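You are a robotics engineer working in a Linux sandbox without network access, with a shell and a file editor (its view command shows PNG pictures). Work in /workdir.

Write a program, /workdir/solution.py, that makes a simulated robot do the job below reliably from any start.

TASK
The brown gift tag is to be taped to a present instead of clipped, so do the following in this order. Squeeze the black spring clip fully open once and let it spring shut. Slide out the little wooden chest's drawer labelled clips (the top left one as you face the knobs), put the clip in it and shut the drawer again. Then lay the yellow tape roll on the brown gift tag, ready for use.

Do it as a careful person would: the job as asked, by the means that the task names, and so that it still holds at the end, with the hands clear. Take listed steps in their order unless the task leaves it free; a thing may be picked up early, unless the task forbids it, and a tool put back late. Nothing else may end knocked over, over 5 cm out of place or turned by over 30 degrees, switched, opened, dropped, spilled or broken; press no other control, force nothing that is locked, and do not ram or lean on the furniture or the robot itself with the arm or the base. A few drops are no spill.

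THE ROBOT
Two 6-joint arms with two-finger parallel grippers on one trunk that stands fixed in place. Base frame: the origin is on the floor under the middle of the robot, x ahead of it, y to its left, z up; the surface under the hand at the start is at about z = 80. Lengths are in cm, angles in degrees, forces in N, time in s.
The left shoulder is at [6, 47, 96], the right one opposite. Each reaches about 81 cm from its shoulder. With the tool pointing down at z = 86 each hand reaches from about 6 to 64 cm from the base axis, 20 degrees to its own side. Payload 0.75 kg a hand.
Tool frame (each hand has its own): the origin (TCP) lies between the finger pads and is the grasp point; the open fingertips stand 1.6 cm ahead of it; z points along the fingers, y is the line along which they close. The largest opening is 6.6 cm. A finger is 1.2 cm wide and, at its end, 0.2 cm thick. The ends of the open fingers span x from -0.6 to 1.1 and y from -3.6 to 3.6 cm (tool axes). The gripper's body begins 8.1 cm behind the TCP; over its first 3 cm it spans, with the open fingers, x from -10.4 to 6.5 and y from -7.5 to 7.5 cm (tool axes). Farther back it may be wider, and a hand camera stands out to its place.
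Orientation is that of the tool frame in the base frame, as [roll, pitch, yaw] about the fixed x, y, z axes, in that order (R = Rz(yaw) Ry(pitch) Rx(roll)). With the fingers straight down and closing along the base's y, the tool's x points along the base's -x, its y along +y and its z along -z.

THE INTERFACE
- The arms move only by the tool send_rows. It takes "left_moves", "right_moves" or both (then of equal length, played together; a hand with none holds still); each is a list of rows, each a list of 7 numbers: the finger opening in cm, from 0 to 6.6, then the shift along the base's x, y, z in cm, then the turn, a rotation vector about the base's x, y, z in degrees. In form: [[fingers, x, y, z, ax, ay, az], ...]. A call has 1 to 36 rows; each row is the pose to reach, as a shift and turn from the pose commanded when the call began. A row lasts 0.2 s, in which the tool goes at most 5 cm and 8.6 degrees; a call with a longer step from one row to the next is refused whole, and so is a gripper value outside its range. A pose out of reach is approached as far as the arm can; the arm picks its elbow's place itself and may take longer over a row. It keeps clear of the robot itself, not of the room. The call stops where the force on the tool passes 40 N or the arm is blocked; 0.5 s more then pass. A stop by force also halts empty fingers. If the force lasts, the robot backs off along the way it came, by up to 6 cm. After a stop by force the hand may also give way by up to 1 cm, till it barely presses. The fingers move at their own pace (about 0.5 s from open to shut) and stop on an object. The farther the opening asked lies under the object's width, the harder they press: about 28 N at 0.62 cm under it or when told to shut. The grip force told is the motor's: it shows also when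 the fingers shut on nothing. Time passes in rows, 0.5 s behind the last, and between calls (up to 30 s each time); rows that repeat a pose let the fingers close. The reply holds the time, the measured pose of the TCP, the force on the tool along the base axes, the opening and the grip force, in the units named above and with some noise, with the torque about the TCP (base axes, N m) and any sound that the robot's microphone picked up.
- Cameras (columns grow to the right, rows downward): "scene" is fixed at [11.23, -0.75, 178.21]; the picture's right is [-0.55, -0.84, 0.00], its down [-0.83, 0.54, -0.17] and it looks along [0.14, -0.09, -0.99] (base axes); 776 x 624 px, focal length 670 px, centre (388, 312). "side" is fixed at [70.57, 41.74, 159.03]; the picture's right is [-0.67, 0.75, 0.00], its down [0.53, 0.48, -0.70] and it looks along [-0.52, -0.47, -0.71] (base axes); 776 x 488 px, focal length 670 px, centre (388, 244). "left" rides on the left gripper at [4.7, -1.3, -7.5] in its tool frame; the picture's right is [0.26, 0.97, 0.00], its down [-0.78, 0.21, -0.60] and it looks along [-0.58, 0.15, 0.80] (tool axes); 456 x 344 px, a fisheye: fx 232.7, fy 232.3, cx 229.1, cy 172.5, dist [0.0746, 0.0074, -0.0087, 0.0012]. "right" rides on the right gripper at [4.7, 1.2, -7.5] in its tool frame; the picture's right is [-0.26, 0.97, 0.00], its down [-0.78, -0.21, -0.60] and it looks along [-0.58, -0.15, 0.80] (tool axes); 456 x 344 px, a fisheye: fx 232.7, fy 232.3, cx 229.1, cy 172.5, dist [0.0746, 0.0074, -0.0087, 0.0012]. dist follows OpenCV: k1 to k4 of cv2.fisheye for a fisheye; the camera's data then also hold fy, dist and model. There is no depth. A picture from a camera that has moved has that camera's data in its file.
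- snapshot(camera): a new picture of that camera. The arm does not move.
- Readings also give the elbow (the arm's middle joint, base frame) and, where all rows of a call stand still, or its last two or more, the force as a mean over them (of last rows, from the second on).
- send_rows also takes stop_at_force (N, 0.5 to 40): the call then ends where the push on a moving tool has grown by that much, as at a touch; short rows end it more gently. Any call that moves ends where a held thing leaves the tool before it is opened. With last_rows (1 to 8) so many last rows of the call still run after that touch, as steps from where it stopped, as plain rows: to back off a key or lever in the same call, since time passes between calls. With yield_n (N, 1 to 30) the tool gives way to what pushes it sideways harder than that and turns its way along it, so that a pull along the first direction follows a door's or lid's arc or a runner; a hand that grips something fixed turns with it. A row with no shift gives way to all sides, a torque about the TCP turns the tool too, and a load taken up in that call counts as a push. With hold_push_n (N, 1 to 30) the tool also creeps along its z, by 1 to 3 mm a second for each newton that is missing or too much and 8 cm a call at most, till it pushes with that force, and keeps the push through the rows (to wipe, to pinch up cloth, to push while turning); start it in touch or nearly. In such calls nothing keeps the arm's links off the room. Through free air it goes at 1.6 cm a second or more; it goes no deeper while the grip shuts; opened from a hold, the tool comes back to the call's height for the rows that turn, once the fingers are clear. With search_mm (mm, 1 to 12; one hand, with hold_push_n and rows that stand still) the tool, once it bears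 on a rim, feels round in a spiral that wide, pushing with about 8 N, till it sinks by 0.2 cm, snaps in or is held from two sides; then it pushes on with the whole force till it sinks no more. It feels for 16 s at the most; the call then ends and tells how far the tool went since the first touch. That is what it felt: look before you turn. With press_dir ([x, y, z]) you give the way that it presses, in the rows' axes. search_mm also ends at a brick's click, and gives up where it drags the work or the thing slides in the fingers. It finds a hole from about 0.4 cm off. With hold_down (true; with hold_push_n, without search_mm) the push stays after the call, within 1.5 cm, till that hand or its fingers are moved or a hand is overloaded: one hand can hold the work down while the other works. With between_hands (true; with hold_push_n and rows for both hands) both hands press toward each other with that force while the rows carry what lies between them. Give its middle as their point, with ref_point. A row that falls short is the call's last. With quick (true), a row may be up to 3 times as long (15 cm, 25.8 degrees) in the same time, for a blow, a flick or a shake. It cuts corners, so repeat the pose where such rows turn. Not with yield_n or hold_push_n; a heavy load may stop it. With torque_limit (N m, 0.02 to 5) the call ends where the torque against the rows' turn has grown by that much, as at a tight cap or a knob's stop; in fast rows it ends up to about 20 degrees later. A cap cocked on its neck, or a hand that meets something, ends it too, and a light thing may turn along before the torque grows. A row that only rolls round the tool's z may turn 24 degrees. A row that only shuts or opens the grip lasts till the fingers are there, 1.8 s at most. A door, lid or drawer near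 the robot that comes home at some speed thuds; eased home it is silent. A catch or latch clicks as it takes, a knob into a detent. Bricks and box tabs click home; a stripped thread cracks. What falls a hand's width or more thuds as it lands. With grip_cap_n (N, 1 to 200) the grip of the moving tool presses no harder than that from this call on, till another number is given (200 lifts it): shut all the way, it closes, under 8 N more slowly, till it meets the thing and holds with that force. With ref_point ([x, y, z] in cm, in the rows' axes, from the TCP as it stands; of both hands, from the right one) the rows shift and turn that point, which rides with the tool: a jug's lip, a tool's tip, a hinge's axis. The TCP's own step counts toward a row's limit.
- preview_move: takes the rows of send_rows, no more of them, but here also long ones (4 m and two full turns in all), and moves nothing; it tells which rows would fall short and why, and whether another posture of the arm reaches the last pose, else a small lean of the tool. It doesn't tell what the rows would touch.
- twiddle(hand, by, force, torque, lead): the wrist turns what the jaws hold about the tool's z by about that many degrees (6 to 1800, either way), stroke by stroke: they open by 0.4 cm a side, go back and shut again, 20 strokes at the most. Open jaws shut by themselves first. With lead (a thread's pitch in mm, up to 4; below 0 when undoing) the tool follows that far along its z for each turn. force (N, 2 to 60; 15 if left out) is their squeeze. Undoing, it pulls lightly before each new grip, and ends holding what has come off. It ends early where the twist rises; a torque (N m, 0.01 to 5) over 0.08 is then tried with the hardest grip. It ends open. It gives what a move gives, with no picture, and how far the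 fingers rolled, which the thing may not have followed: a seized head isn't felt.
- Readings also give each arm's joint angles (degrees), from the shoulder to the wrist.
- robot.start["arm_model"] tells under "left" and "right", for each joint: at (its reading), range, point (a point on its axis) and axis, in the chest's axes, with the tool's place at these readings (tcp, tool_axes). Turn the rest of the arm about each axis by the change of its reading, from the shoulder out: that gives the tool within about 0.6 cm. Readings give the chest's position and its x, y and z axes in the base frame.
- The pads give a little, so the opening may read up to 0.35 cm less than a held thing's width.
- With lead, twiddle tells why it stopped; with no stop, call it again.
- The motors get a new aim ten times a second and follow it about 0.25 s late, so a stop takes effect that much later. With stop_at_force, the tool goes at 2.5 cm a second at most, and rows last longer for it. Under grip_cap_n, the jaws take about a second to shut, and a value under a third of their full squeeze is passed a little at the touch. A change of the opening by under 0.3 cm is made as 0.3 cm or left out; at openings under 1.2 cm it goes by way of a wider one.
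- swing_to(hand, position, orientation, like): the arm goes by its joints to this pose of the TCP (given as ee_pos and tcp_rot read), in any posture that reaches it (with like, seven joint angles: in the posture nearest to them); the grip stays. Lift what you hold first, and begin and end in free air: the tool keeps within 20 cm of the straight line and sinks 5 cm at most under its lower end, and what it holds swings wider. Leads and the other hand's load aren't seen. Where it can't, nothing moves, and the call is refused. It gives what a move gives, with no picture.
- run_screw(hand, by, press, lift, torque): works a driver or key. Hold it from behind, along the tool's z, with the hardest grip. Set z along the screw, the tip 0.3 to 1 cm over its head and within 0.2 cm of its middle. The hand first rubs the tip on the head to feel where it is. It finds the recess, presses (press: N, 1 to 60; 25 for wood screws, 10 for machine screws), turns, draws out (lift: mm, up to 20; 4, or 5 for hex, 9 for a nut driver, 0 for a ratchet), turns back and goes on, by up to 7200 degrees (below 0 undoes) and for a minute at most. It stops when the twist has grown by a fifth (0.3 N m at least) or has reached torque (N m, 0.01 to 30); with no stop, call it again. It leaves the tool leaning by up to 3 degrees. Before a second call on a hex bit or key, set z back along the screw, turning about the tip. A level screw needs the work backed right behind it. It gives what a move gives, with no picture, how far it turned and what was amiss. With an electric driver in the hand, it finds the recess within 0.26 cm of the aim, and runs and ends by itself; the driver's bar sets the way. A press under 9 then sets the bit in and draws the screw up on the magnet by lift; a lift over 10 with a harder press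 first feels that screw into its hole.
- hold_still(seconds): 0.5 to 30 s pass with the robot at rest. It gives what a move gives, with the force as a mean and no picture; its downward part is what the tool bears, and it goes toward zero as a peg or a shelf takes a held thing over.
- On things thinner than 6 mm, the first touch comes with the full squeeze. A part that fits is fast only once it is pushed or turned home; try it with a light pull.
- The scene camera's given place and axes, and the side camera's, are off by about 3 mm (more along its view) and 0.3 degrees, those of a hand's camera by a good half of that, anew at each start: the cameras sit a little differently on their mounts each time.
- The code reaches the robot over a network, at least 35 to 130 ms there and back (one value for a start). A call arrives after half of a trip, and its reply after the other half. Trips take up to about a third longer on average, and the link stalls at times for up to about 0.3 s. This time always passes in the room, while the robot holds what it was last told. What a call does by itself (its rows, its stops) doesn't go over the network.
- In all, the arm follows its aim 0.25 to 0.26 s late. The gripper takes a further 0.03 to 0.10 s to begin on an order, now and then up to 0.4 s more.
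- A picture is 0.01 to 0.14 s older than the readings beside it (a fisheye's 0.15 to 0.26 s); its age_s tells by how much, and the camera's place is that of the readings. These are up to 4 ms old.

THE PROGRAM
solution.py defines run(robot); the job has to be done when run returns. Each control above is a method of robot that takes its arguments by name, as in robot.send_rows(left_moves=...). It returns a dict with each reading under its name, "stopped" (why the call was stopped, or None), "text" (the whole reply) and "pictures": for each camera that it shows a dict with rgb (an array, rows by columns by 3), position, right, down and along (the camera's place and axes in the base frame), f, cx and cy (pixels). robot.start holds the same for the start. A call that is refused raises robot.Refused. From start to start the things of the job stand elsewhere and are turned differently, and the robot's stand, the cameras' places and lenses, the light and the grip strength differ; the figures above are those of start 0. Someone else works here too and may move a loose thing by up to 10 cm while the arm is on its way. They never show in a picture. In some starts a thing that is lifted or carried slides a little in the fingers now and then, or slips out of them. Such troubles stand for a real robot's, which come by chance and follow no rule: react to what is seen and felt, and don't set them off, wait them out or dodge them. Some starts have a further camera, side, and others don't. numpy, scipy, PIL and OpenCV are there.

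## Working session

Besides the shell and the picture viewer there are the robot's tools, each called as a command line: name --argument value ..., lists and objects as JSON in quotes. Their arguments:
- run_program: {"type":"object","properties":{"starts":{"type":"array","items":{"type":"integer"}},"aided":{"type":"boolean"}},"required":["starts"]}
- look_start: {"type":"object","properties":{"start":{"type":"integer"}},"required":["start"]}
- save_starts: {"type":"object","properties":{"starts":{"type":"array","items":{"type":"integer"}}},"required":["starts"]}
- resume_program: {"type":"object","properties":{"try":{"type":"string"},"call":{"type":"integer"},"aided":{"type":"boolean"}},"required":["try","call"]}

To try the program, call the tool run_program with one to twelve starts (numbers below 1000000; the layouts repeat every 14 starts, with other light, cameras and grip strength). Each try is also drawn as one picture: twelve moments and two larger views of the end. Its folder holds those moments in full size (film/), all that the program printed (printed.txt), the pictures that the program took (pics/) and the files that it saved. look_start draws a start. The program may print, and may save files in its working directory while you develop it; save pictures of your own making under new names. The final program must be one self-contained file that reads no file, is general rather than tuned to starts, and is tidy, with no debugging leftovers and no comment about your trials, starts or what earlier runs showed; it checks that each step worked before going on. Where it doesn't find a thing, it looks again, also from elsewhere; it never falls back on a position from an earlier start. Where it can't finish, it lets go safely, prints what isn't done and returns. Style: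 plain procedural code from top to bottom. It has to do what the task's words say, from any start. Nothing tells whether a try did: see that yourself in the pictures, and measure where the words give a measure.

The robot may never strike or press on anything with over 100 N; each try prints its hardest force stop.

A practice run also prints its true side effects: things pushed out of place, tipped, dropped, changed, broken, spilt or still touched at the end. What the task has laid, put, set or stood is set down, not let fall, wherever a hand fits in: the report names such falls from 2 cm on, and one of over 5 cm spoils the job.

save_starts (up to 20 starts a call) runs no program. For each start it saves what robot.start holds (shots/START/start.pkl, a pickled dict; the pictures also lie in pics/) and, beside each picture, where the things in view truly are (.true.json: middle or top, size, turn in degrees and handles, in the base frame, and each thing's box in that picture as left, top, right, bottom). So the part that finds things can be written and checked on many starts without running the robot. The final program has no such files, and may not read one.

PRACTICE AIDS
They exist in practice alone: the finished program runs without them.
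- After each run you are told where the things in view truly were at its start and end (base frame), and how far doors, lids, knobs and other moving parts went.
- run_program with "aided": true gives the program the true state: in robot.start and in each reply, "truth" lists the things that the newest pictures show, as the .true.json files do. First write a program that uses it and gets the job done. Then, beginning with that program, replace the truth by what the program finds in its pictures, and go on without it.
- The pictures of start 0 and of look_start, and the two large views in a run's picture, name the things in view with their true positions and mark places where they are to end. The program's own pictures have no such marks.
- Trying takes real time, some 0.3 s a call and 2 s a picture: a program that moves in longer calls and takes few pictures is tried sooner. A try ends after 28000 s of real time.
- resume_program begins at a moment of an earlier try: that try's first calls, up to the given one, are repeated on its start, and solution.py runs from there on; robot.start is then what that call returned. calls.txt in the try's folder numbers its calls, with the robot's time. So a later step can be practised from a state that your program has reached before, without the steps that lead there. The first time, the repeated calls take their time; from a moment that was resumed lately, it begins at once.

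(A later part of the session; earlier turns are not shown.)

View /workdir/dev/m1.png

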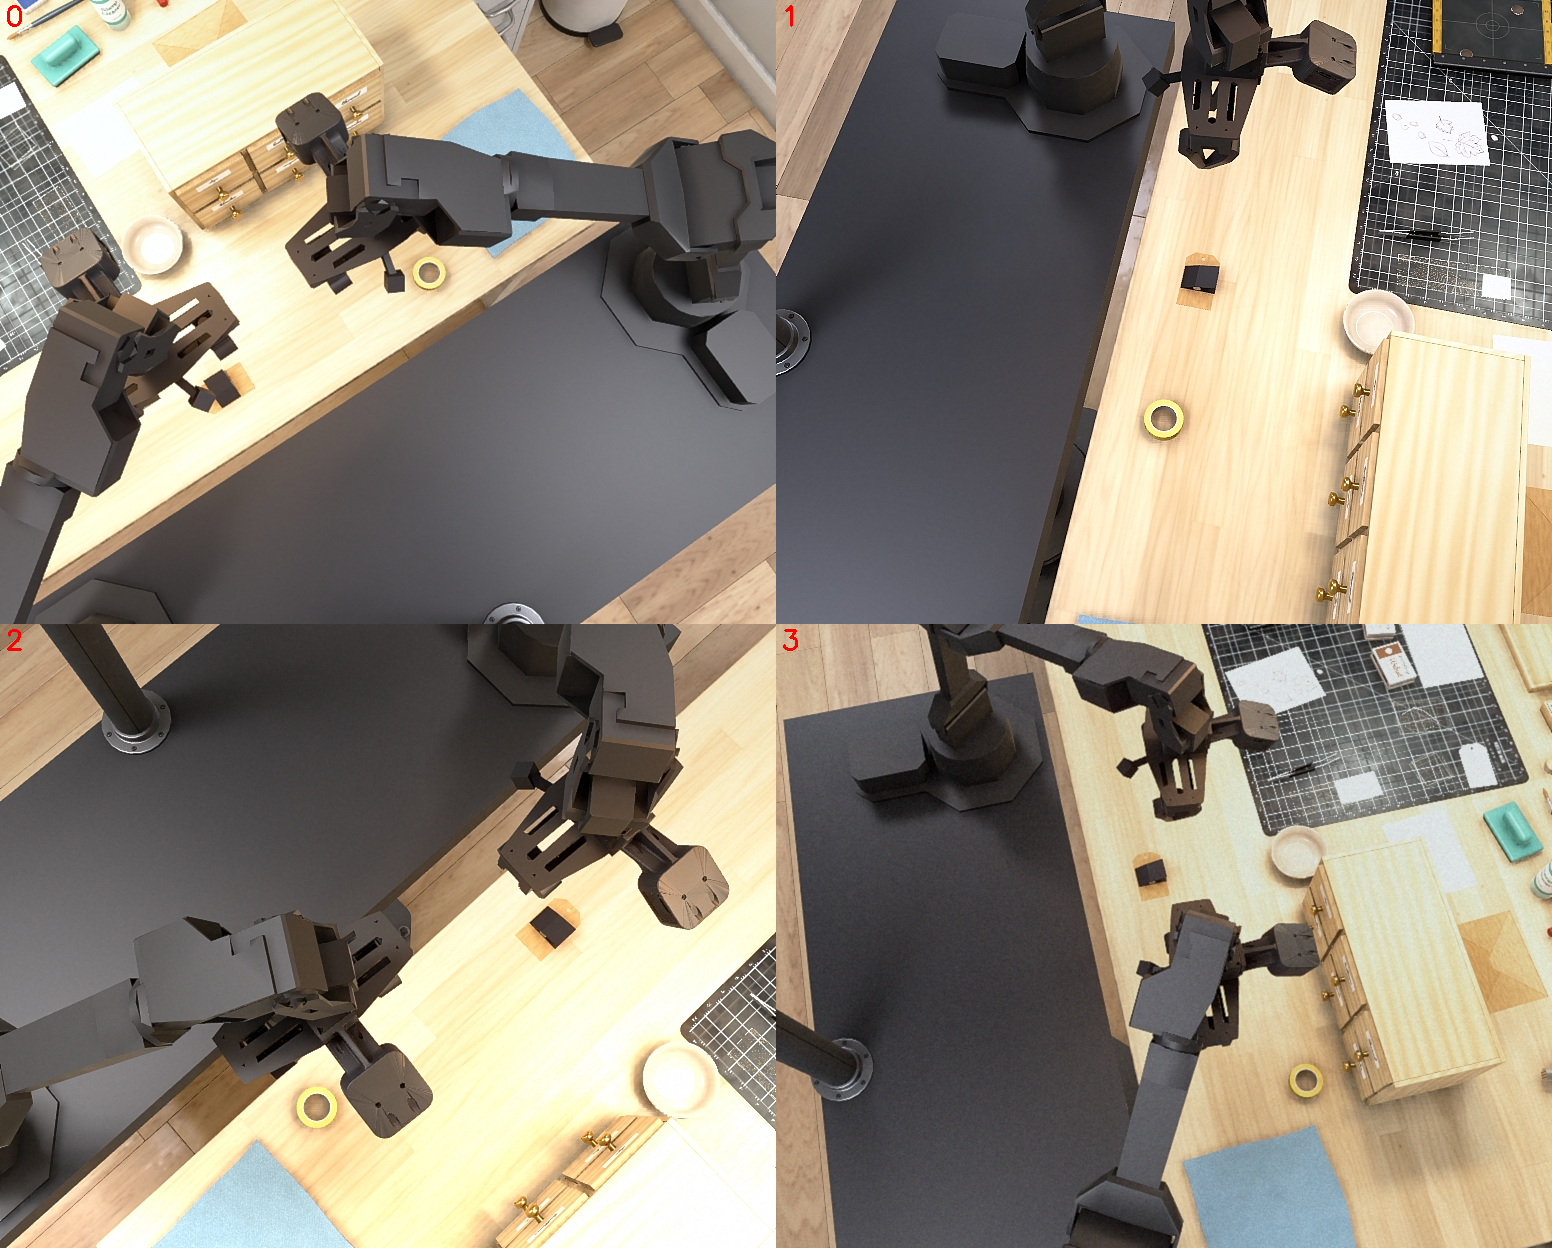

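View /workdir/dev/m2.png

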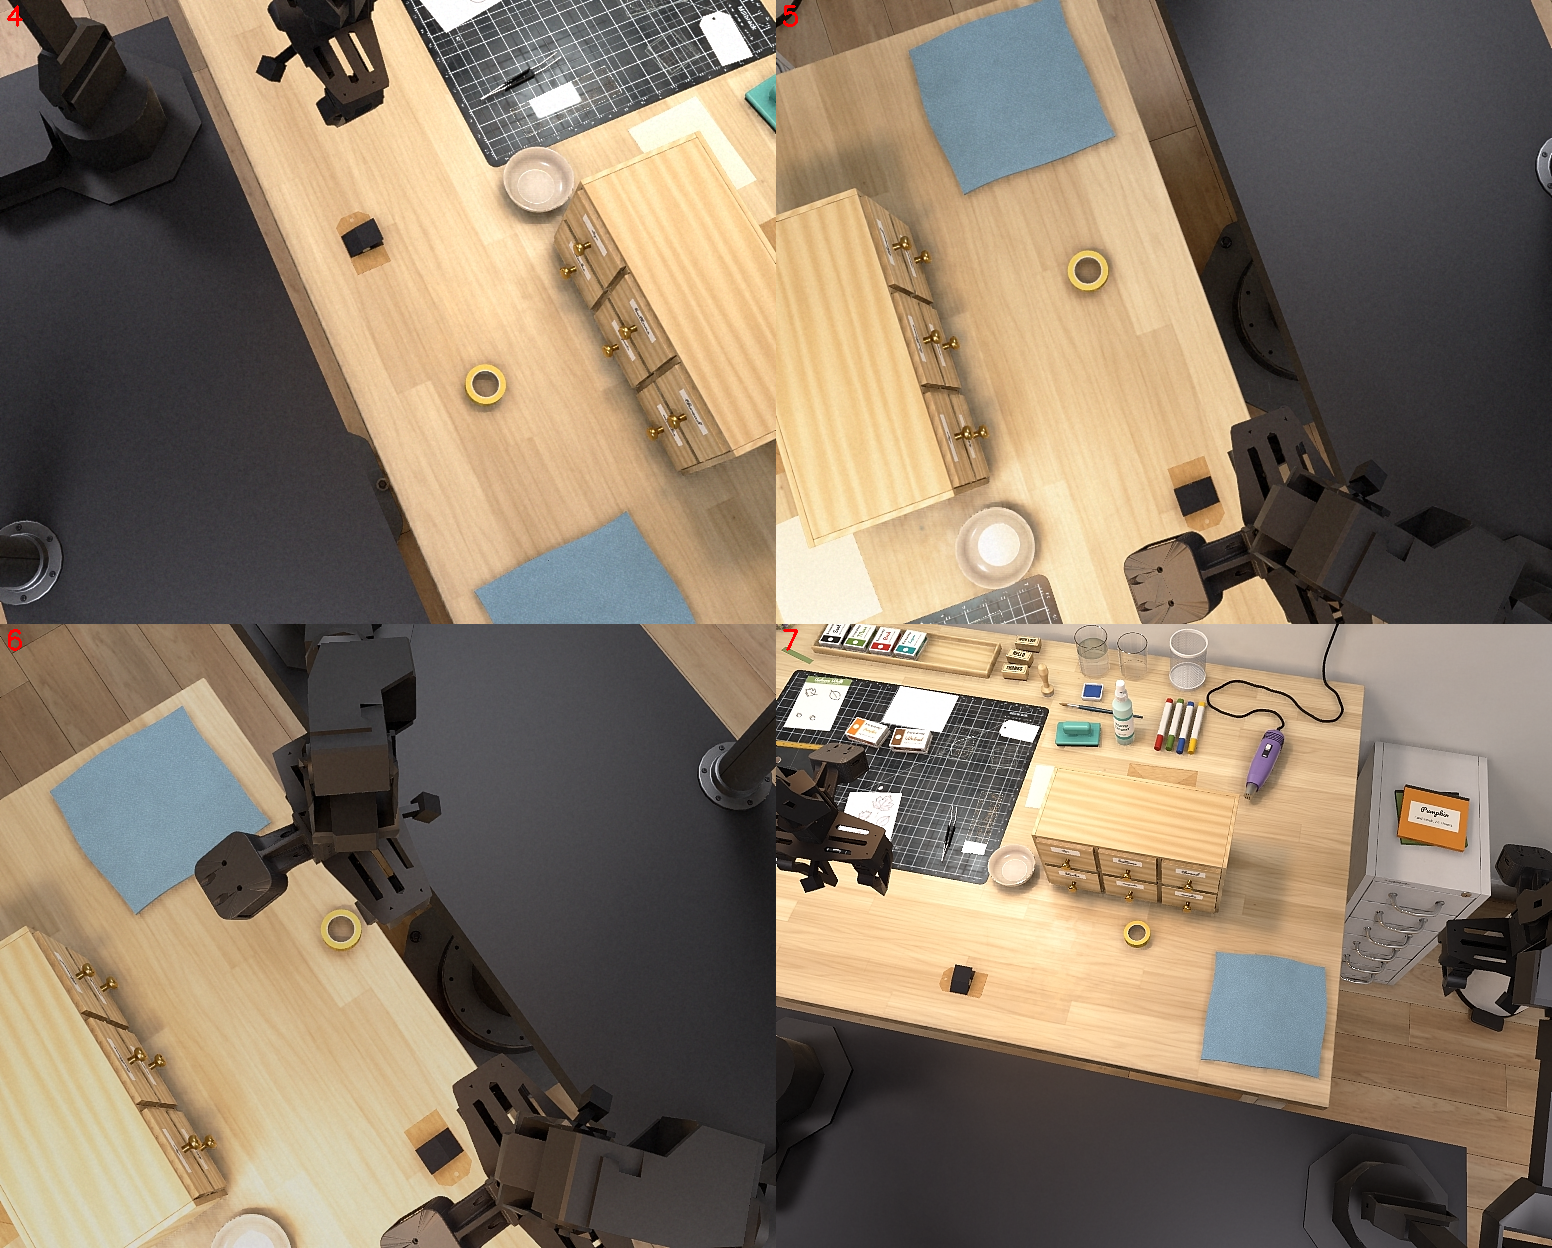

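View /workdir/dev/m3.png

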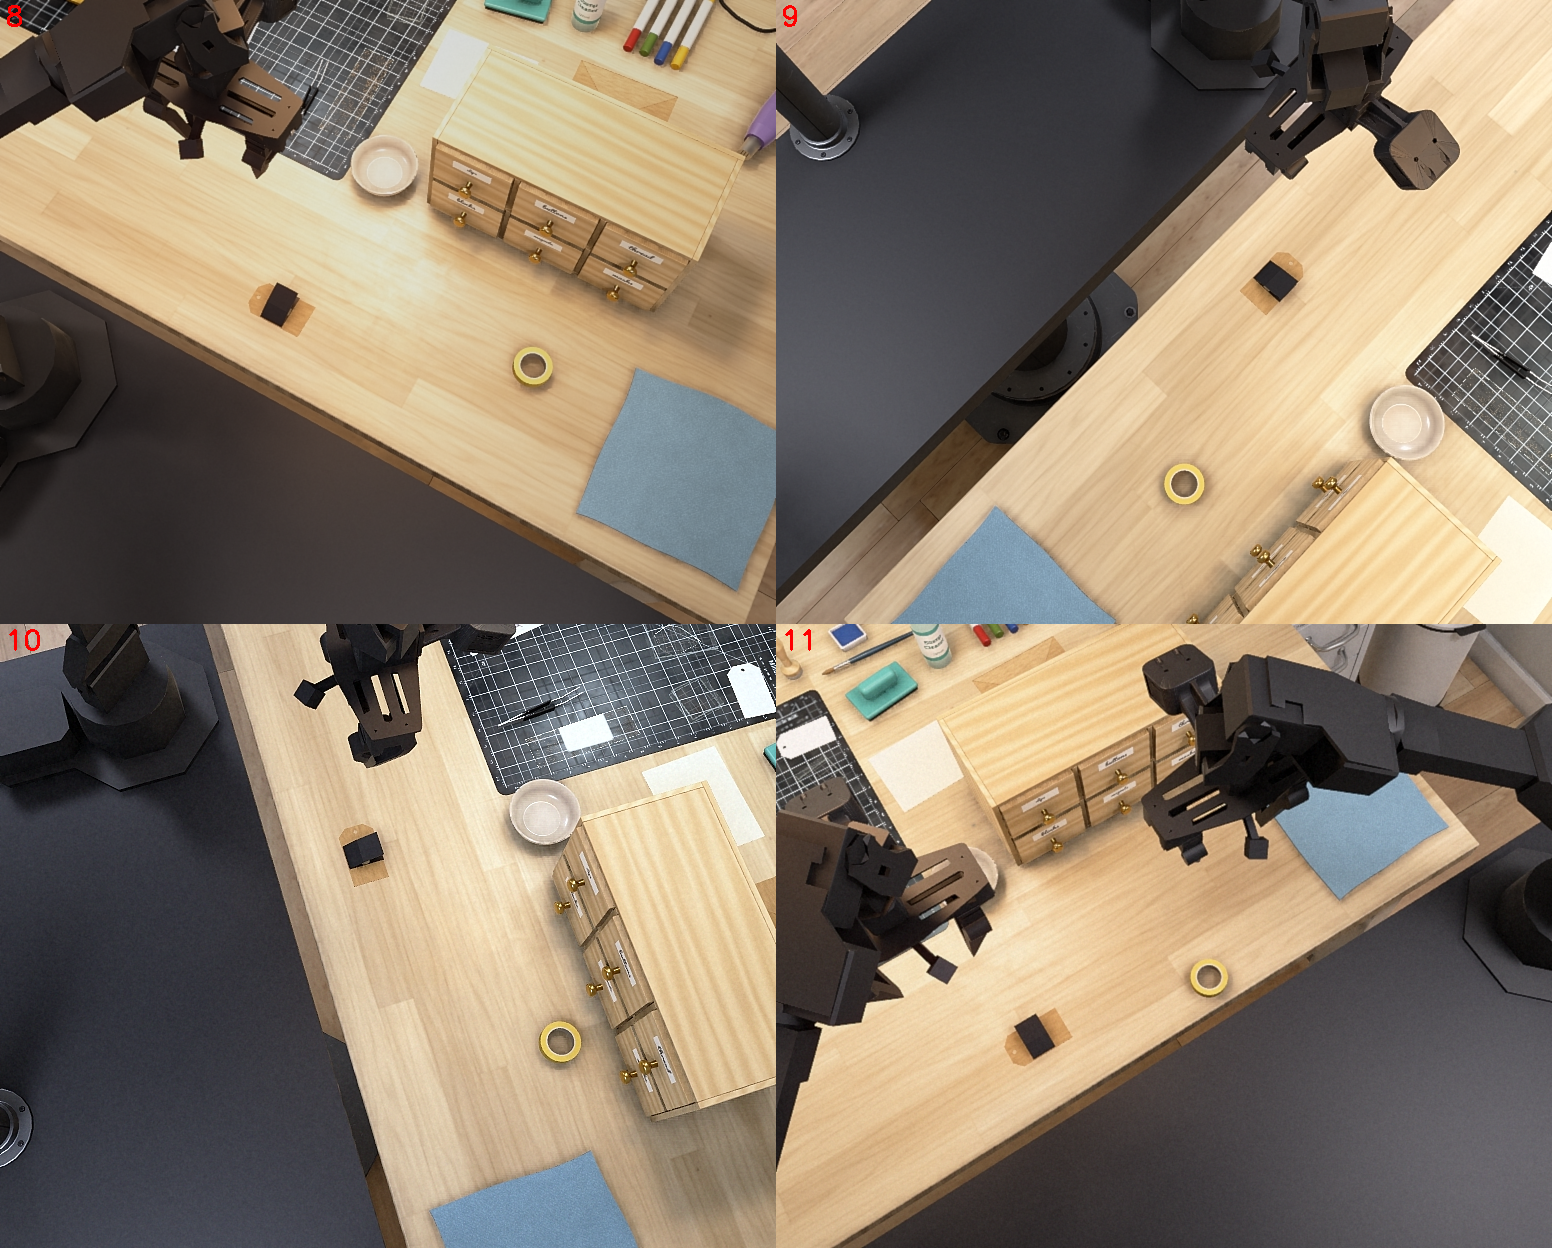

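```bash
cd /workdir; cat > dev/crop.py <<'E'
import pickle,sys,cv2,json,numpy as np
name=sys.argv[1]; ims=[]
for s in range(20):
  for cam in ['scene','side']:
    st=pickle.load(open(f'shots/{s}/start.pkl','rb'))
    T={t['name']:t for t in json.load(open(f'shots/{s}/pics/000_{cam}.true.json'))['things']}
    if name not in T: continue
    b=T[name]['box']; cx,cy=(b[0]+b[2])//2,(b[1]+b[3])//2
    im=np.pad(st['pictures'][cam]['rgb'][:,:,::-1],((50,50),(50,50),(0,0)))[cy+10:cy+90,cx+10:cx+90]
    im=(255*(im/255.)**0.55).astype(np.uint8)
    im=cv2.resize(im,(240,240),interpolation=cv2.INTER_CUBIC)
    cv2.putText(im,f'{s}{cam}',(5,15),0,0.5,(0,0,255),1); ims.append(im)
n=7
ims=ims[:35]
while len(ims)%n: ims.append(ims[0]*0)
cv2.imwrite('dev/c.png',np.vstack([np.hstack(ims[i:i+n]) for i in range(0,len(ims),n)]))
E
python3 dev/crop.py "spring clip"; grep -h -o '{"name": "inside[^}]*}' shots/*/pics/*.true.json
```

```text
{"name": "inside of the clips drawer", "top": [58.6, 5.8, 89.1], "size": [8.9, 12.4], "yaw": -90.0}
{"name": "inside of the clips drawer", "top": [58.6, 5.8, 89.1], "size": [8.9, 12.4], "yaw": -90.0}
{"name": "inside of the clips drawer", "top": [58.6, 5.8, 89.1], "size": [8.9, 12.4], "yaw": -90.0}
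{"name": "inside of the clips drawer", "top": [58.6, 5.8, 89.1], "size": [8.9, 12.4], "yaw": -90.0}
{"name": "inside of the clips drawer", "top": [63.6, 10.8, 89.1], "size": [8.9, 12.4], "yaw": -90.0}
{"name": "inside of the clips drawer", "top": [63.6, 10.8, 89.1], "size": [8.9, 12.4], "yaw": -90.0}
{"name": "inside of the clips drawer", "top": [63.6, 10.8, 89.1], "size": [8.9, 12.4], "yaw": -90.0}
{"name": "inside of the clips drawer", "top": [63.6, 10.8, 89.1], "size": [8.9, 12.4], "yaw": -90.0}Traceback (most recent call last):
  File "/workdir/dev/crop.py", line 8, in <module>
    b=T[name]['box']; cx,cy=(b[0]+b[2])//2,(b[1]+b[3])//2
      ~~~~~~~^^^^^^^
KeyError: 'box'
```

View /workdir/dev/c.png

```text
The path /workdir/dev/c.png does not exist. Please provide a valid path.
```

```bash
cd /workdir; sed -i "s/if name not in T: continue/if name not in T or 'box' not in T[name]: continue/" dev/crop.py; python3 dev/crop.py "spring clip"
```

```text
(no output)
```

View /workdir/dev/c.png

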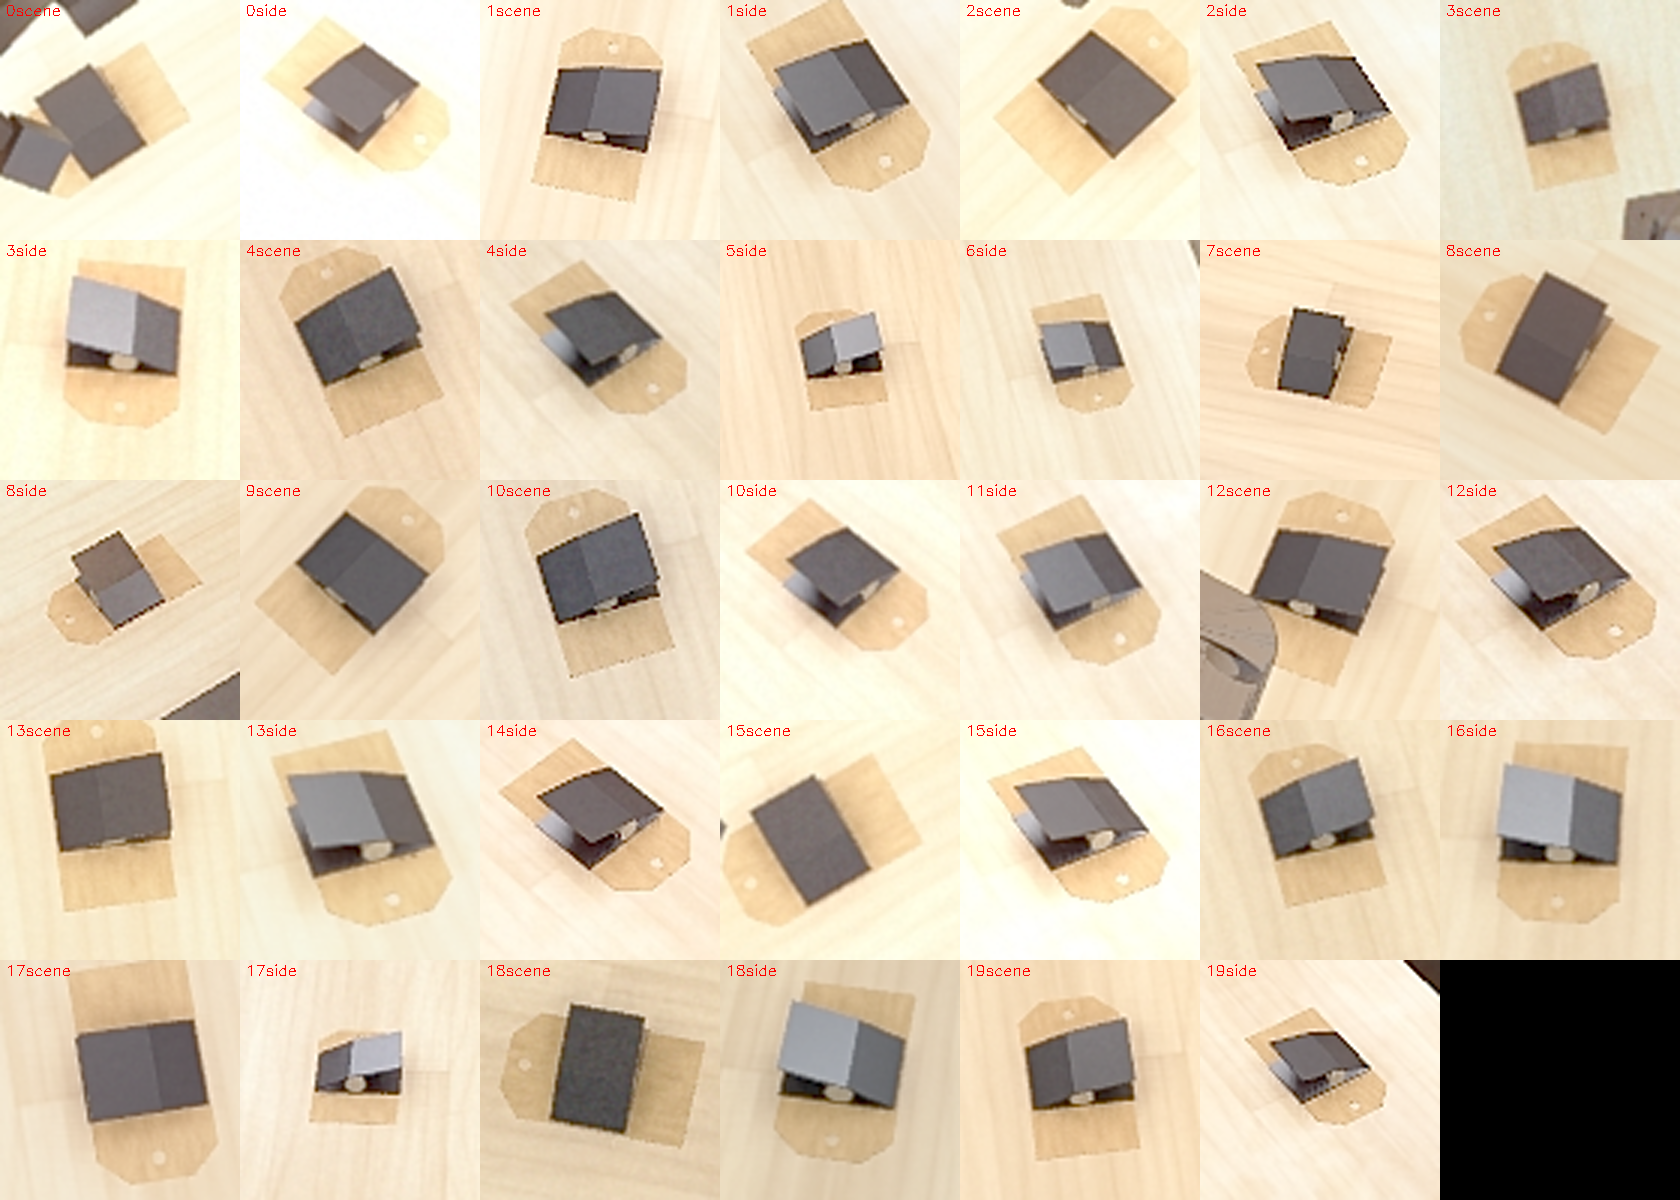

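```bash
cd /workdir; cat > dev/lib0.py <<'E'
import pickle
import numpy as np, cv2
from scipy.spatial.transform import Rotation as Rot

def rot(v): return Rot.from_rotvec(np.radians(np.asarray(v,float))).as_matrix()
def rvec(R): return np.degrees(Rot.from_matrix(R).as_rotvec())
DOWN=np.diag([-1.,1.,-1.])
S={'n':0}
def note(r):
    S['r']=r
    return r
def pose(h):
    r=S['r']
    return np.array(r[h+'_ee_pos']),Rot.from_euler('xyz',r[h+'_tcp_rot'],degrees=True).as_matrix()
def show(tag,h):
    r=S['r']
    print(tag,'t',r['t'],r[h+'_ee_pos'],r[h+'_tcp_rot'],'F',r[h+'_contact_force'],'op',r[h+'_opening'],r[h+'_grasp_force'],r[h+'_joint angles'],r['stopped'],list(r.get('pictures',{})))
def shift(robot,h,d,w=(0,0,0),g=None,step=3.0,turn=7.0,hold=0,**kw):
    if g is not None: S[h]=g
    d=np.asarray(d,float); w=np.asarray(w,float)
    n=int(max(1,np.ceil(np.linalg.norm(d)/step),np.ceil(np.linalg.norm(w)/turn)))
    rows=[[S[h],*(d*k/n),*(w*k/n)] for k in range(1,n+1)]
    rows+= [rows[-1]]*hold
    return note(getattr(robot,'send_rows')(**{h+'_moves':[[float(x) for x in r] for r in rows]},**kw))
def goto(robot,h,p,R=None,g=None,fix=1,**kw):
    for k in range(1+fix):
        p0,R0=pose(h)
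        shift(robot,h,np.asarray(p)-p0,rvec(R@R0.T) if R is not None else (0,0,0),g,**kw)
        show('  goto%s'%np.round(p,1),h)
def snap(robot,cam,tag):
    r=note(robot.snapshot(camera=cam))
    pickle.dump(r,open('%02d_%s_%s.pkl'%(S['n'],tag,cam),'wb')); S['n']+=1
    return r['pictures'][cam]
def truth(r): return {t['name']:t for t in r['truth']}
def begin(robot):
    note(robot.start); S['left']=robot.start['left_opening']; S['right']=robot.start['right_opening']
E
cat > dev/e1.py <<'E'
def run(robot):
    begin(robot)
    print(type(robot.start['truth']), robot.start['truth'])
    c=np.array([29.1,21,80.6])
    goto(robot,'left',c+[0,0,15],DOWN)
    print(S['r']['text']); print(S['r'].keys())
    snap(robot,'left','h15')
    goto(robot,'left',c+[0,0,7],DOWN)
    snap(robot,'left','h7')
    goto(robot,'left',c+[0,0,3.5],DOWN)
    snap(robot,'left','h3')
    snap(robot,'side','h3')
    goto(robot,'left',c+[0,0,8],DOWN,fix=0)
    R=rot([0,0,-90])@DOWN
    goto(robot,'left',c+[0,6,8],R,fix=0)
    goto(robot,'left',c+[0,4,2.5],R)
    snap(robot,'left','prof')
    goto(robot,'left',c+[0,4,2.5],R,g=0,fix=0,hold=3)
    snap(robot,'left','shut')
    goto(robot,'left',c+[0,4,12],R,g=3.2,fix=0)
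    snap(robot,'left','half')
    R=rot([0,-35,0])@DOWN
    goto(robot,'left',[42,5.8,96],R,g=6.6)
    snap(robot,'left','knob')
    snap(robot,'scene','knob')
    snap(robot,'side','knob')
E
cat dev/lib0.py dev/e1.py > solution.py
```

```text
(no output)
```

run_program --starts '[1]' --aided true

```text
start 1: the program crashed; ended at 3 s after 3 calls; force stops 0; side effects: none; picture: runs/002_start1/film.png
truly, at the start (base frame, cm): spring clip jaw middle [29.1, 21.0, 81.2], turned to -0.0 degrees (shut 0.0, open 28.0); clips drawer middle [56.6, 5.8, 90.9], slid to 0.0 (shut 0.0, open 10.5); spring clip middle [29.1, 21.0, 80.6], turned -90.0 degrees; yellow paper tape roll middle [28.4, 1.0, 80.7], turned -114.0 degrees; kraft gift tag middle [29.0, 21.0, 80.0], turned -90.0 degrees; wiping cloth middle [34.3, -32.7, 80.3], its own corners [[23.6, -23.0, 80.4], [24.4, -42.7, 80.3], [44.3, -42.0, 80.3], [43.5, -22.3, 80.4]], 100% lying open; scrap dish middle [52.5, 18.5, 81.5], turned -90.0 degrees; buttons drawer middle [56.6, -5.0, 90.9], slid to 0.0 (shut 0.0, open 10.5); blocks drawer middle [56.6, 5.8, 83.0], slid to 0.0 (shut 0.0, open 10.5)
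truly, at the end (base frame, cm): spring clip jaw middle [29.1, 21.0, 81.2], turned to -0.0 degrees (shut 0.0, open 28.0); clips drawer middle [56.6, 5.8, 90.9], slid to 0.0 (shut 0.0, open 10.5); spring clip middle [29.1, 21.0, 80.6], turned -90.0 degrees; yellow paper tape roll middle [28.4, 1.0, 80.7], turned -114.0 degrees; kraft gift tag middle [29.0, 21.0, 80.0], turned -90.0 degrees; scrap dish middle [52.5, 18.5, 81.5], turned -90.0 degrees; bent tweezers middle [57.7, 33.3, 81.0], turned 7.0 degrees; blocks drawer middle [56.6, 5.8, 83.0], slid to 0.0 (shut 0.0, open 10.5); tweezers leg middle [57.3, 33.9, 80.7], turned to -0.0 degrees (shut 0.0, open 4.0); woodgrain stamp middle [62.0, 28.2, 80.4], turned -87.0 degrees; buttons drawer middle [56.6, -5.0, 90.9], slid to 0.0 (shut 0.0, open 10.5); wiping cloth middle [34.3, -32.7, 80.3], its own corners [[23.6, -23.0, 80.4], [24.4, -42.7, 80.3], [44.3, -42.0, 80.3], [43.5, -22.3, 80.4]], 100% lying open; magnets drawer middle [56.6, -5.0, 83.0], slid to 0.0 (shut 0.0, open 10.5); little drawer chest middle [59.0, -5.0, 88.2], turned -90.0 degrees; big acorn mask middle [52.2, 52.5, 80.2], turned -80.0 degrees; round acorn mask middle [55.9, 50.1, 80.2], turned -80.0 degrees
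truly, parts that move: spring clip jaw turns from 0 (shut) to 28 (open) degrees: -0 at the start, -0 to -0 on the way, -0 at the end; clips drawer slides from 0 (shut) to 105 (open) mm: 0 at the start, 0 to 0 on the way, 0 at the end; buttons drawer slides from 0 (shut) to 105 (open) mm: 0 at the start, 0 to 0 on the way, 0 at the end; blocks drawer slides from 0 (shut) to 105 (open) mm: 0 at the start, 0 to 0 on the way, 0 at the end; tweezers leg turns from 0 (shut) to 4 (open) degrees: -0 at the start, -0 to -0 on the way, -0 at the end; magnets drawer slides from 0 (shut) to 105 (open) mm: 0 at the start, 0 to 0 on the way, 0 at the end
t_top_z': [80.0, 83.1]}, {'name': 'buttons drawer', 'centre': [56.6, -5.0, 90.9], 'handles': [[49.5, -5.0, 91.2]], 'moves': 'slides', 'axis': [-1.0, 0.0, 0.0], 'now': 0.0, 'shut_open': [0.0, 10.5]}, {'name': 'blocks drawer', 'centre': [56.6, 5.8, 83.0], 'handles': [[49.5, 5.8, 83.3]], 'moves': 'slides', 'axis': [-1.0, 0.0, 0.0], 'now': 0.0, 'shut_open': [0.0, 10.5]}]
  goto[29.1 21.  95.6] t 2.0 [28.94, 21.22, 96.21] [-179.4, 0.5, 180.0] F [1.7, -2.3, 7.2] op 6.6 0.1 [48.3, -0.1, 0.0, 109.3, 0.0, 70.1, 48.2] None []
  goto[29.1 21.  95.6] t 2.8 [28.99, 21.2, 95.26] [179.7, -0.1, -180.0] F [-4.3, 5.6, 2.1] op 6.6 0.0 [48.4, 1.2, 0.0, 109.5, -0.1, 69.6, 48.4] None []
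t: 2.8
left_ee_pos: [28.99, 21.2, 95.26]
left_tcp_rot: [179.7, -0.1, -180.0]
left_contact_force: [-4.3, 5.6, 2.1]
left_wrist_torque: [0.12, 0.15, -0.01]
left_opening: 6.6
left_grasp_force: 0.0
left_joint angles: [48.4, 1.2, 0.0, 109.5, -0.1, 69.6, 48.4]
left_elbow: [10.41, 42.11, 125.92]
right_ee_pos: [30.06, -47.02, 115.86]
right_tcp_rot: [-179.9, -0.3, 180.0]
right_contact_force: [-0.4, 0.8, -2.0]
right_wrist_torque: [-0.01, -0.28, -0.01]
right_opening: 6.6
right_grasp_force: 0.1
right_joint angles: [0.0, -19.2, 0.0, 90.7, -0.1, 108.9, -0.1]
right_elbow: [1.71, -47.0, 126.31]
left joints allow a turn about the tool's z of: [220.0, -120.0]
chest position: [-0.01, -0.01, 96.01]
chest axes: [[1.0, 0.0, 0.0], [0.0, 1.0, 0.0], [0.0, 0.0, 1.0]]
dict_keys(['stopped', 'text', 't', 'left_ee_pos', 'left_tcp_rot', 'left_contact_force', 'left_wrist_torque', 'left_opening', 'left_grasp_force', 'left_joint angles', 'left_elbow', 'right_ee_pos', 'right_tcp_rot', 'right_contact_force', 'right_wrist_torque', 'right_opening', 'right_grasp_force', 'right_joint angles', 'right_elbow', "left joints allow a turn about the tool's z of", 'chest position', 'chest axes', 'truth', 'pictures'])
Traceback (most recent call last):
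  File "solution.py", line 44, in run
    goto(robot,'left',c+[0,0,7],DOWN)
    ~~~~^^^^^^^^^^^^^^^^^^^^^^^^^^^^^
  File "solution.py", line 27, in goto
    p0,R0=pose(h)
          ~~~~^^^
  File "solution.py", line 14, in pose
    return np.array(r[h+'_ee_pos']),Rot.from_euler('xyz',r[h+'_tcp_rot'],degrees=True).as_matrix()
                    ~^^^^^^^^^^^^^
KeyError: 'left_ee_pos'
```

```bash
cd /workdir; python3 - <<'E'
s=open('dev/lib0.py').read()
s=s.replace("""    r=note(robot.snapshot(camera=cam))
    pickle.dump(r,""","""    r=robot.snapshot(camera=cam); r['read']=S['r']
    pickle.dump(r,""")
open('dev/lib0.py','w').write(s)
s=open('dev/e1.py').read()
s=s.replace("    print(type(robot.start['truth']), robot.start['truth'])\n","").replace("    print(S['r']['text']); print(S['r'].keys())\n","")
open('dev/e1.py','w').write(s)
E
cat dev/lib0.py dev/e1.py > solution.py; ls -R runs; cat runs/002_start1/calls.txt; python3 -c "
import pickle,glob
r=pickle.load(open(glob.glob('runs/002_start1/**/*.pkl',recursive=True)[0],'rb')); print(r.keys(), r['text'])"
```

```text
runs:
002_start1

runs/002_start1:
00_h15_left.pkl
calls.txt
film
film.png
pics
printed.txt
solution.py

runs/002_start1/film:
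00_0s.png
01_0s.png
02_0s.png
03_0s.png
04_0s.png
05_0s.png
06_3s.png
07_3s.png
08_3s.png
09_3s.png
10_3s.png
11_3s.png

runs/002_start1/pics:
000_left.json
000_left.png
000_right.json
000_right.png
000_scene.json
000_scene.png
000_side.json
000_side.png
003_left.json
003_left.png
1 2.0 s send_rows
2 2.8 s send_rows
3 3.0 s snapshot
dict_keys(['stopped', 'text', 'taken', 'truth', 'pictures']) taken
```

run_program --starts '[1]' --aided true

```text
start 1: the program ran to its end; ended at 22 s after 24 calls; force stops 0; side effects: none; picture: runs/003_start1/film.png
truly, at the start (base frame, cm): spring clip jaw middle [29.1, 21.0, 81.2], turned to -0.0 degrees (shut 0.0, open 28.0); clips drawer middle [56.6, 5.8, 90.9], slid to 0.0 (shut 0.0, open 10.5); spring clip middle [29.1, 21.0, 80.6], turned -90.0 degrees; yellow paper tape roll middle [28.4, 1.0, 80.7], turned -114.0 degrees; kraft gift tag middle [29.0, 21.0, 80.0], turned -90.0 degrees; wiping cloth middle [34.3, -32.7, 80.3], its own corners [[23.6, -23.0, 80.4], [24.4, -42.7, 80.3], [44.3, -42.0, 80.3], [43.5, -22.3, 80.4]], 100% lying open; scrap dish middle [52.5, 18.5, 81.5], turned -90.0 degrees; buttons drawer middle [56.6, -5.0, 90.9], slid to 0.0 (shut 0.0, open 10.5); blocks drawer middle [56.6, 5.8, 83.0], slid to 0.0 (shut 0.0, open 10.5)
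truly, at the end (base frame, cm): spring clip jaw middle [29.1, 21.0, 81.2], turned to -0.0 degrees (shut 0.0, open 28.0); clips drawer middle [56.6, 5.8, 90.9], slid to 0.0 (shut 0.0, open 10.5); spring clip middle [29.1, 21.0, 80.6], turned -90.0 degrees; yellow paper tape roll middle [28.4, 1.0, 80.7], turned -114.0 degrees; kraft gift tag middle [29.0, 21.0, 80.0], turned -90.0 degrees; buttons drawer middle [56.6, -5.0, 90.9], slid to 0.0 (shut 0.0, open 10.5); blocks drawer middle [56.6, 5.8, 83.0], slid to 0.0 (shut 0.0, open 10.5); magnets drawer middle [56.6, -5.0, 83.0], slid to 0.0 (shut 0.0, open 10.5); little drawer chest middle [59.0, -5.0, 88.2], turned -90.0 degrees; scrap dish middle [52.5, 18.5, 81.5], turned -90.0 degrees; thread drawer middle [56.6, -15.8, 90.9], slid to 0.0 (shut 0.0, open 10.5); masks drawer middle [56.6, -15.8, 83.0], slid to 0.0 (shut 0.0, open 10.5); woodgrain stamp middle [62.0, 28.2, 80.4], turned -87.0 degrees; bent tweezers middle [57.7, 33.3, 81.0], turned 7.0 degrees; tweezers leg middle [57.3, 33.9, 80.7], turned to -0.0 degrees (shut 0.0, open 4.0); ivory card middle [73.5, 14.5, 80.0], turned -176.0 degrees
truly, parts that move: spring clip jaw turns from 0 (shut) to 28 (open) degrees: -0 at the start, -0 to -0 on the way, -0 at the end; clips drawer slides from 0 (shut) to 105 (open) mm: 0 at the start, 0 to 0 on the way, 0 at the end; buttons drawer slides from 0 (shut) to 105 (open) mm: 0 at the start, 0 to 0 on the way, 0 at the end; blocks drawer slides from 0 (shut) to 105 (open) mm: 0 at the start, 0 to 0 on the way, 0 at the end; tweezers leg turns from 0 (shut) to 4 (open) degrees: -0 at the start, -0 to -0 on the way, -0 at the end; magnets drawer slides from 0 (shut) to 105 (open) mm: 0 at the start, 0 to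 0 on the way, 0 at the end; thread drawer slides from 0 (shut) to 105 (open) mm: 0 at the start, 0 to 0 on the way, 0 at the end; masks drawer slides from 0 (shut) to 105 (open) mm: 0 at the start, 0 to 0 on the way, 0 at the end
  goto[29.1 21.  95.6] t 2.0 [28.95, 21.21, 96.19] [-179.5, 0.5, 180.0] F [1.7, -2.3, 7.2] op 6.6 0.1 [48.3, 0.0, 0.0, 109.2, 0.0, 70.2, 48.2] None []
  goto[29.1 21.  95.6] t 2.9 [29.09, 21.07, 95.46] [-179.8, 0.2, -180.0] F [-0.2, 0.2, 6.1] op 6.6 0.0 [48.3, 1.0, 0.0, 109.4, 0.0, 69.3, 48.2] None []
  goto[29.1 21.  87.6] t 4.2 [29.12, 20.99, 87.9] [-180.0, 0.0, 180.0] F [1.9, -2.5, 6.8] op 6.6 0.0 [48.3, 8.1, 0.0, 116.4, 0.0, 55.6, 48.2] None []
  goto[29.1 21.  87.6] t 5.1 [29.13, 21.0, 87.52] [179.9, 0.0, 180.0] F [1.0, -2.8, 7.4] op 6.6 0.0 [48.3, 8.5, 0.0, 116.7, 0.0, 54.9, 48.2] None []
  goto[29.1 21.  84.1] t 6.2 [29.14, 20.92, 84.15] [179.9, -0.1, 180.0] F [3.1, -2.1, 5.8] op 6.6 0.0 [48.4, 12.7, 0.0, 118.7, 0.0, 48.7, 48.3] None []
  goto[29.1 21.  84.1] t 7.1 [29.09, 20.96, 83.94] [-180.0, 0.0, 180.0] F [2.8, -1.8, 6.9] op 6.6 0.1 [48.4, 12.8, 0.0, 119.0, 0.0, 48.2, 48.3] None []
  goto[29.1 21.  88.6] t 8.4 [28.64, 21.5, 87.12] [178.3, -1.5, -180.0] F [-2.1, 1.8, -8.6] op 6.6 0.0 [48.4, 9.1, 0.0, 116.9, 0.0, 56.3, 48.3] None []
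  goto[29.1 27.  88.6] t 11.6 [29.45, 26.43, 89.15] [-176.9, 0.6, 90.2] F [10.2, -9.6, -3.4] op 6.6 0.0 [39.8, 1.9, 0.0, 121.9, 2.8, 58.3, -51.6] None []
  goto[29.1 25.  83.1] t 12.8 [29.3, 25.19, 84.14] [179.1, 0.8, 89.7] F [3.8, -1.6, 7.3] op 6.6 0.0 [43.1, 7.7, 0.0, 126.3, 0.0, 44.9, -47.2] None []
  goto[29.1 25.  83.1] t 13.7 [28.86, 25.24, 82.87] [-179.7, -0.5, 90.2] F [-3.6, 6.1, 4.6] op 6.6 0.1 [43.7, 9.9, 0.0, 126.4, -0.3, 44.3, -46.0] None []
  goto[29.1 25.  83.1] t 15.2 [28.93, 25.11, 82.87] [-179.8, -0.3, 90.2] F [-6.9, 7.2, 1.0] op 0.0 25.9 [43.7, 10.0, 0.0, 126.3, -0.2, 44.1, -46.0] None []
  goto[29.1 25.  92.6] t 16.8 [29.07, 24.99, 91.59] [-179.0, -1.0, 89.8] F [-1.6, 1.6, -9.8] op 3.2 0.0 [43.7, 0.2, 0.0, 118.5, -0.1, 62.7, -46.5] None []
  goto[42.   5.8 96. ] t 20.4 [41.94, 5.67, 96.41] [177.4, 36.1, 179.2] F [-9.1, 16.4, -3.6] op 6.6 0.0 [60.1, 28.1, 0.0, 75.5, -36.2, 63.7, 73.0] None []
  goto[42.   5.8 96. ] t 21.2 [42.18, 5.39, 96.04] [179.5, 35.1, -179.7] F [5.0, -10.5, 4.3] op 6.6 0.1 [59.4, 28.3, 0.0, 75.6, -34.6, 62.0, 72.6] None []
```

```bash
cd /workdir; cat > dev/view.py <<'E'
import pickle,sys,cv2,glob,numpy as np
# view.py out ncol scale gamma files...
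out,n,sc,g=sys.argv[1],int(sys.argv[2]),float(sys.argv[3]),float(sys.argv[4])
ims=[]
for f in sys.argv[5:]:
    if f.endswith('pkl'):
        r=pickle.load(open(f,'rb')); im=list(r['pictures'].values())[0]['rgb'][:,:,::-1]
    else: im=cv2.imread(f)
    im=(255*(im/255.)**g).astype(np.uint8)
    s=sc*456/im.shape[1]
    im=cv2.resize(im,None,fx=s,fy=s,interpolation=cv2.INTER_CUBIC if s>1 else cv2.INTER_AREA)
    cv2.putText(im,'/'.join(f.split('/')[1:])[:-4].replace('pics/',''),(5,15),0,0.5,(0,0,255),1); ims.append(im)
h=max(i.shape[0] for i in ims); w=max(i.shape[1] for i in ims)
ims=[np.pad(i,((0,h-i.shape[0]),(0,w-i.shape[1]),(0,0))) for i in ims]
while len(ims)%n: ims.append(ims[0]*0)
cv2.imwrite(out,np.vstack([np.hstack(ims[i:i+n]) for i in range(0,len(ims),n)]))
E
python3 dev/view.py dev/v.png 3 1.2 0.8 runs/003_start1/*left.pkl runs/003_start1/*side.pkl
```

```text
(no output)
```

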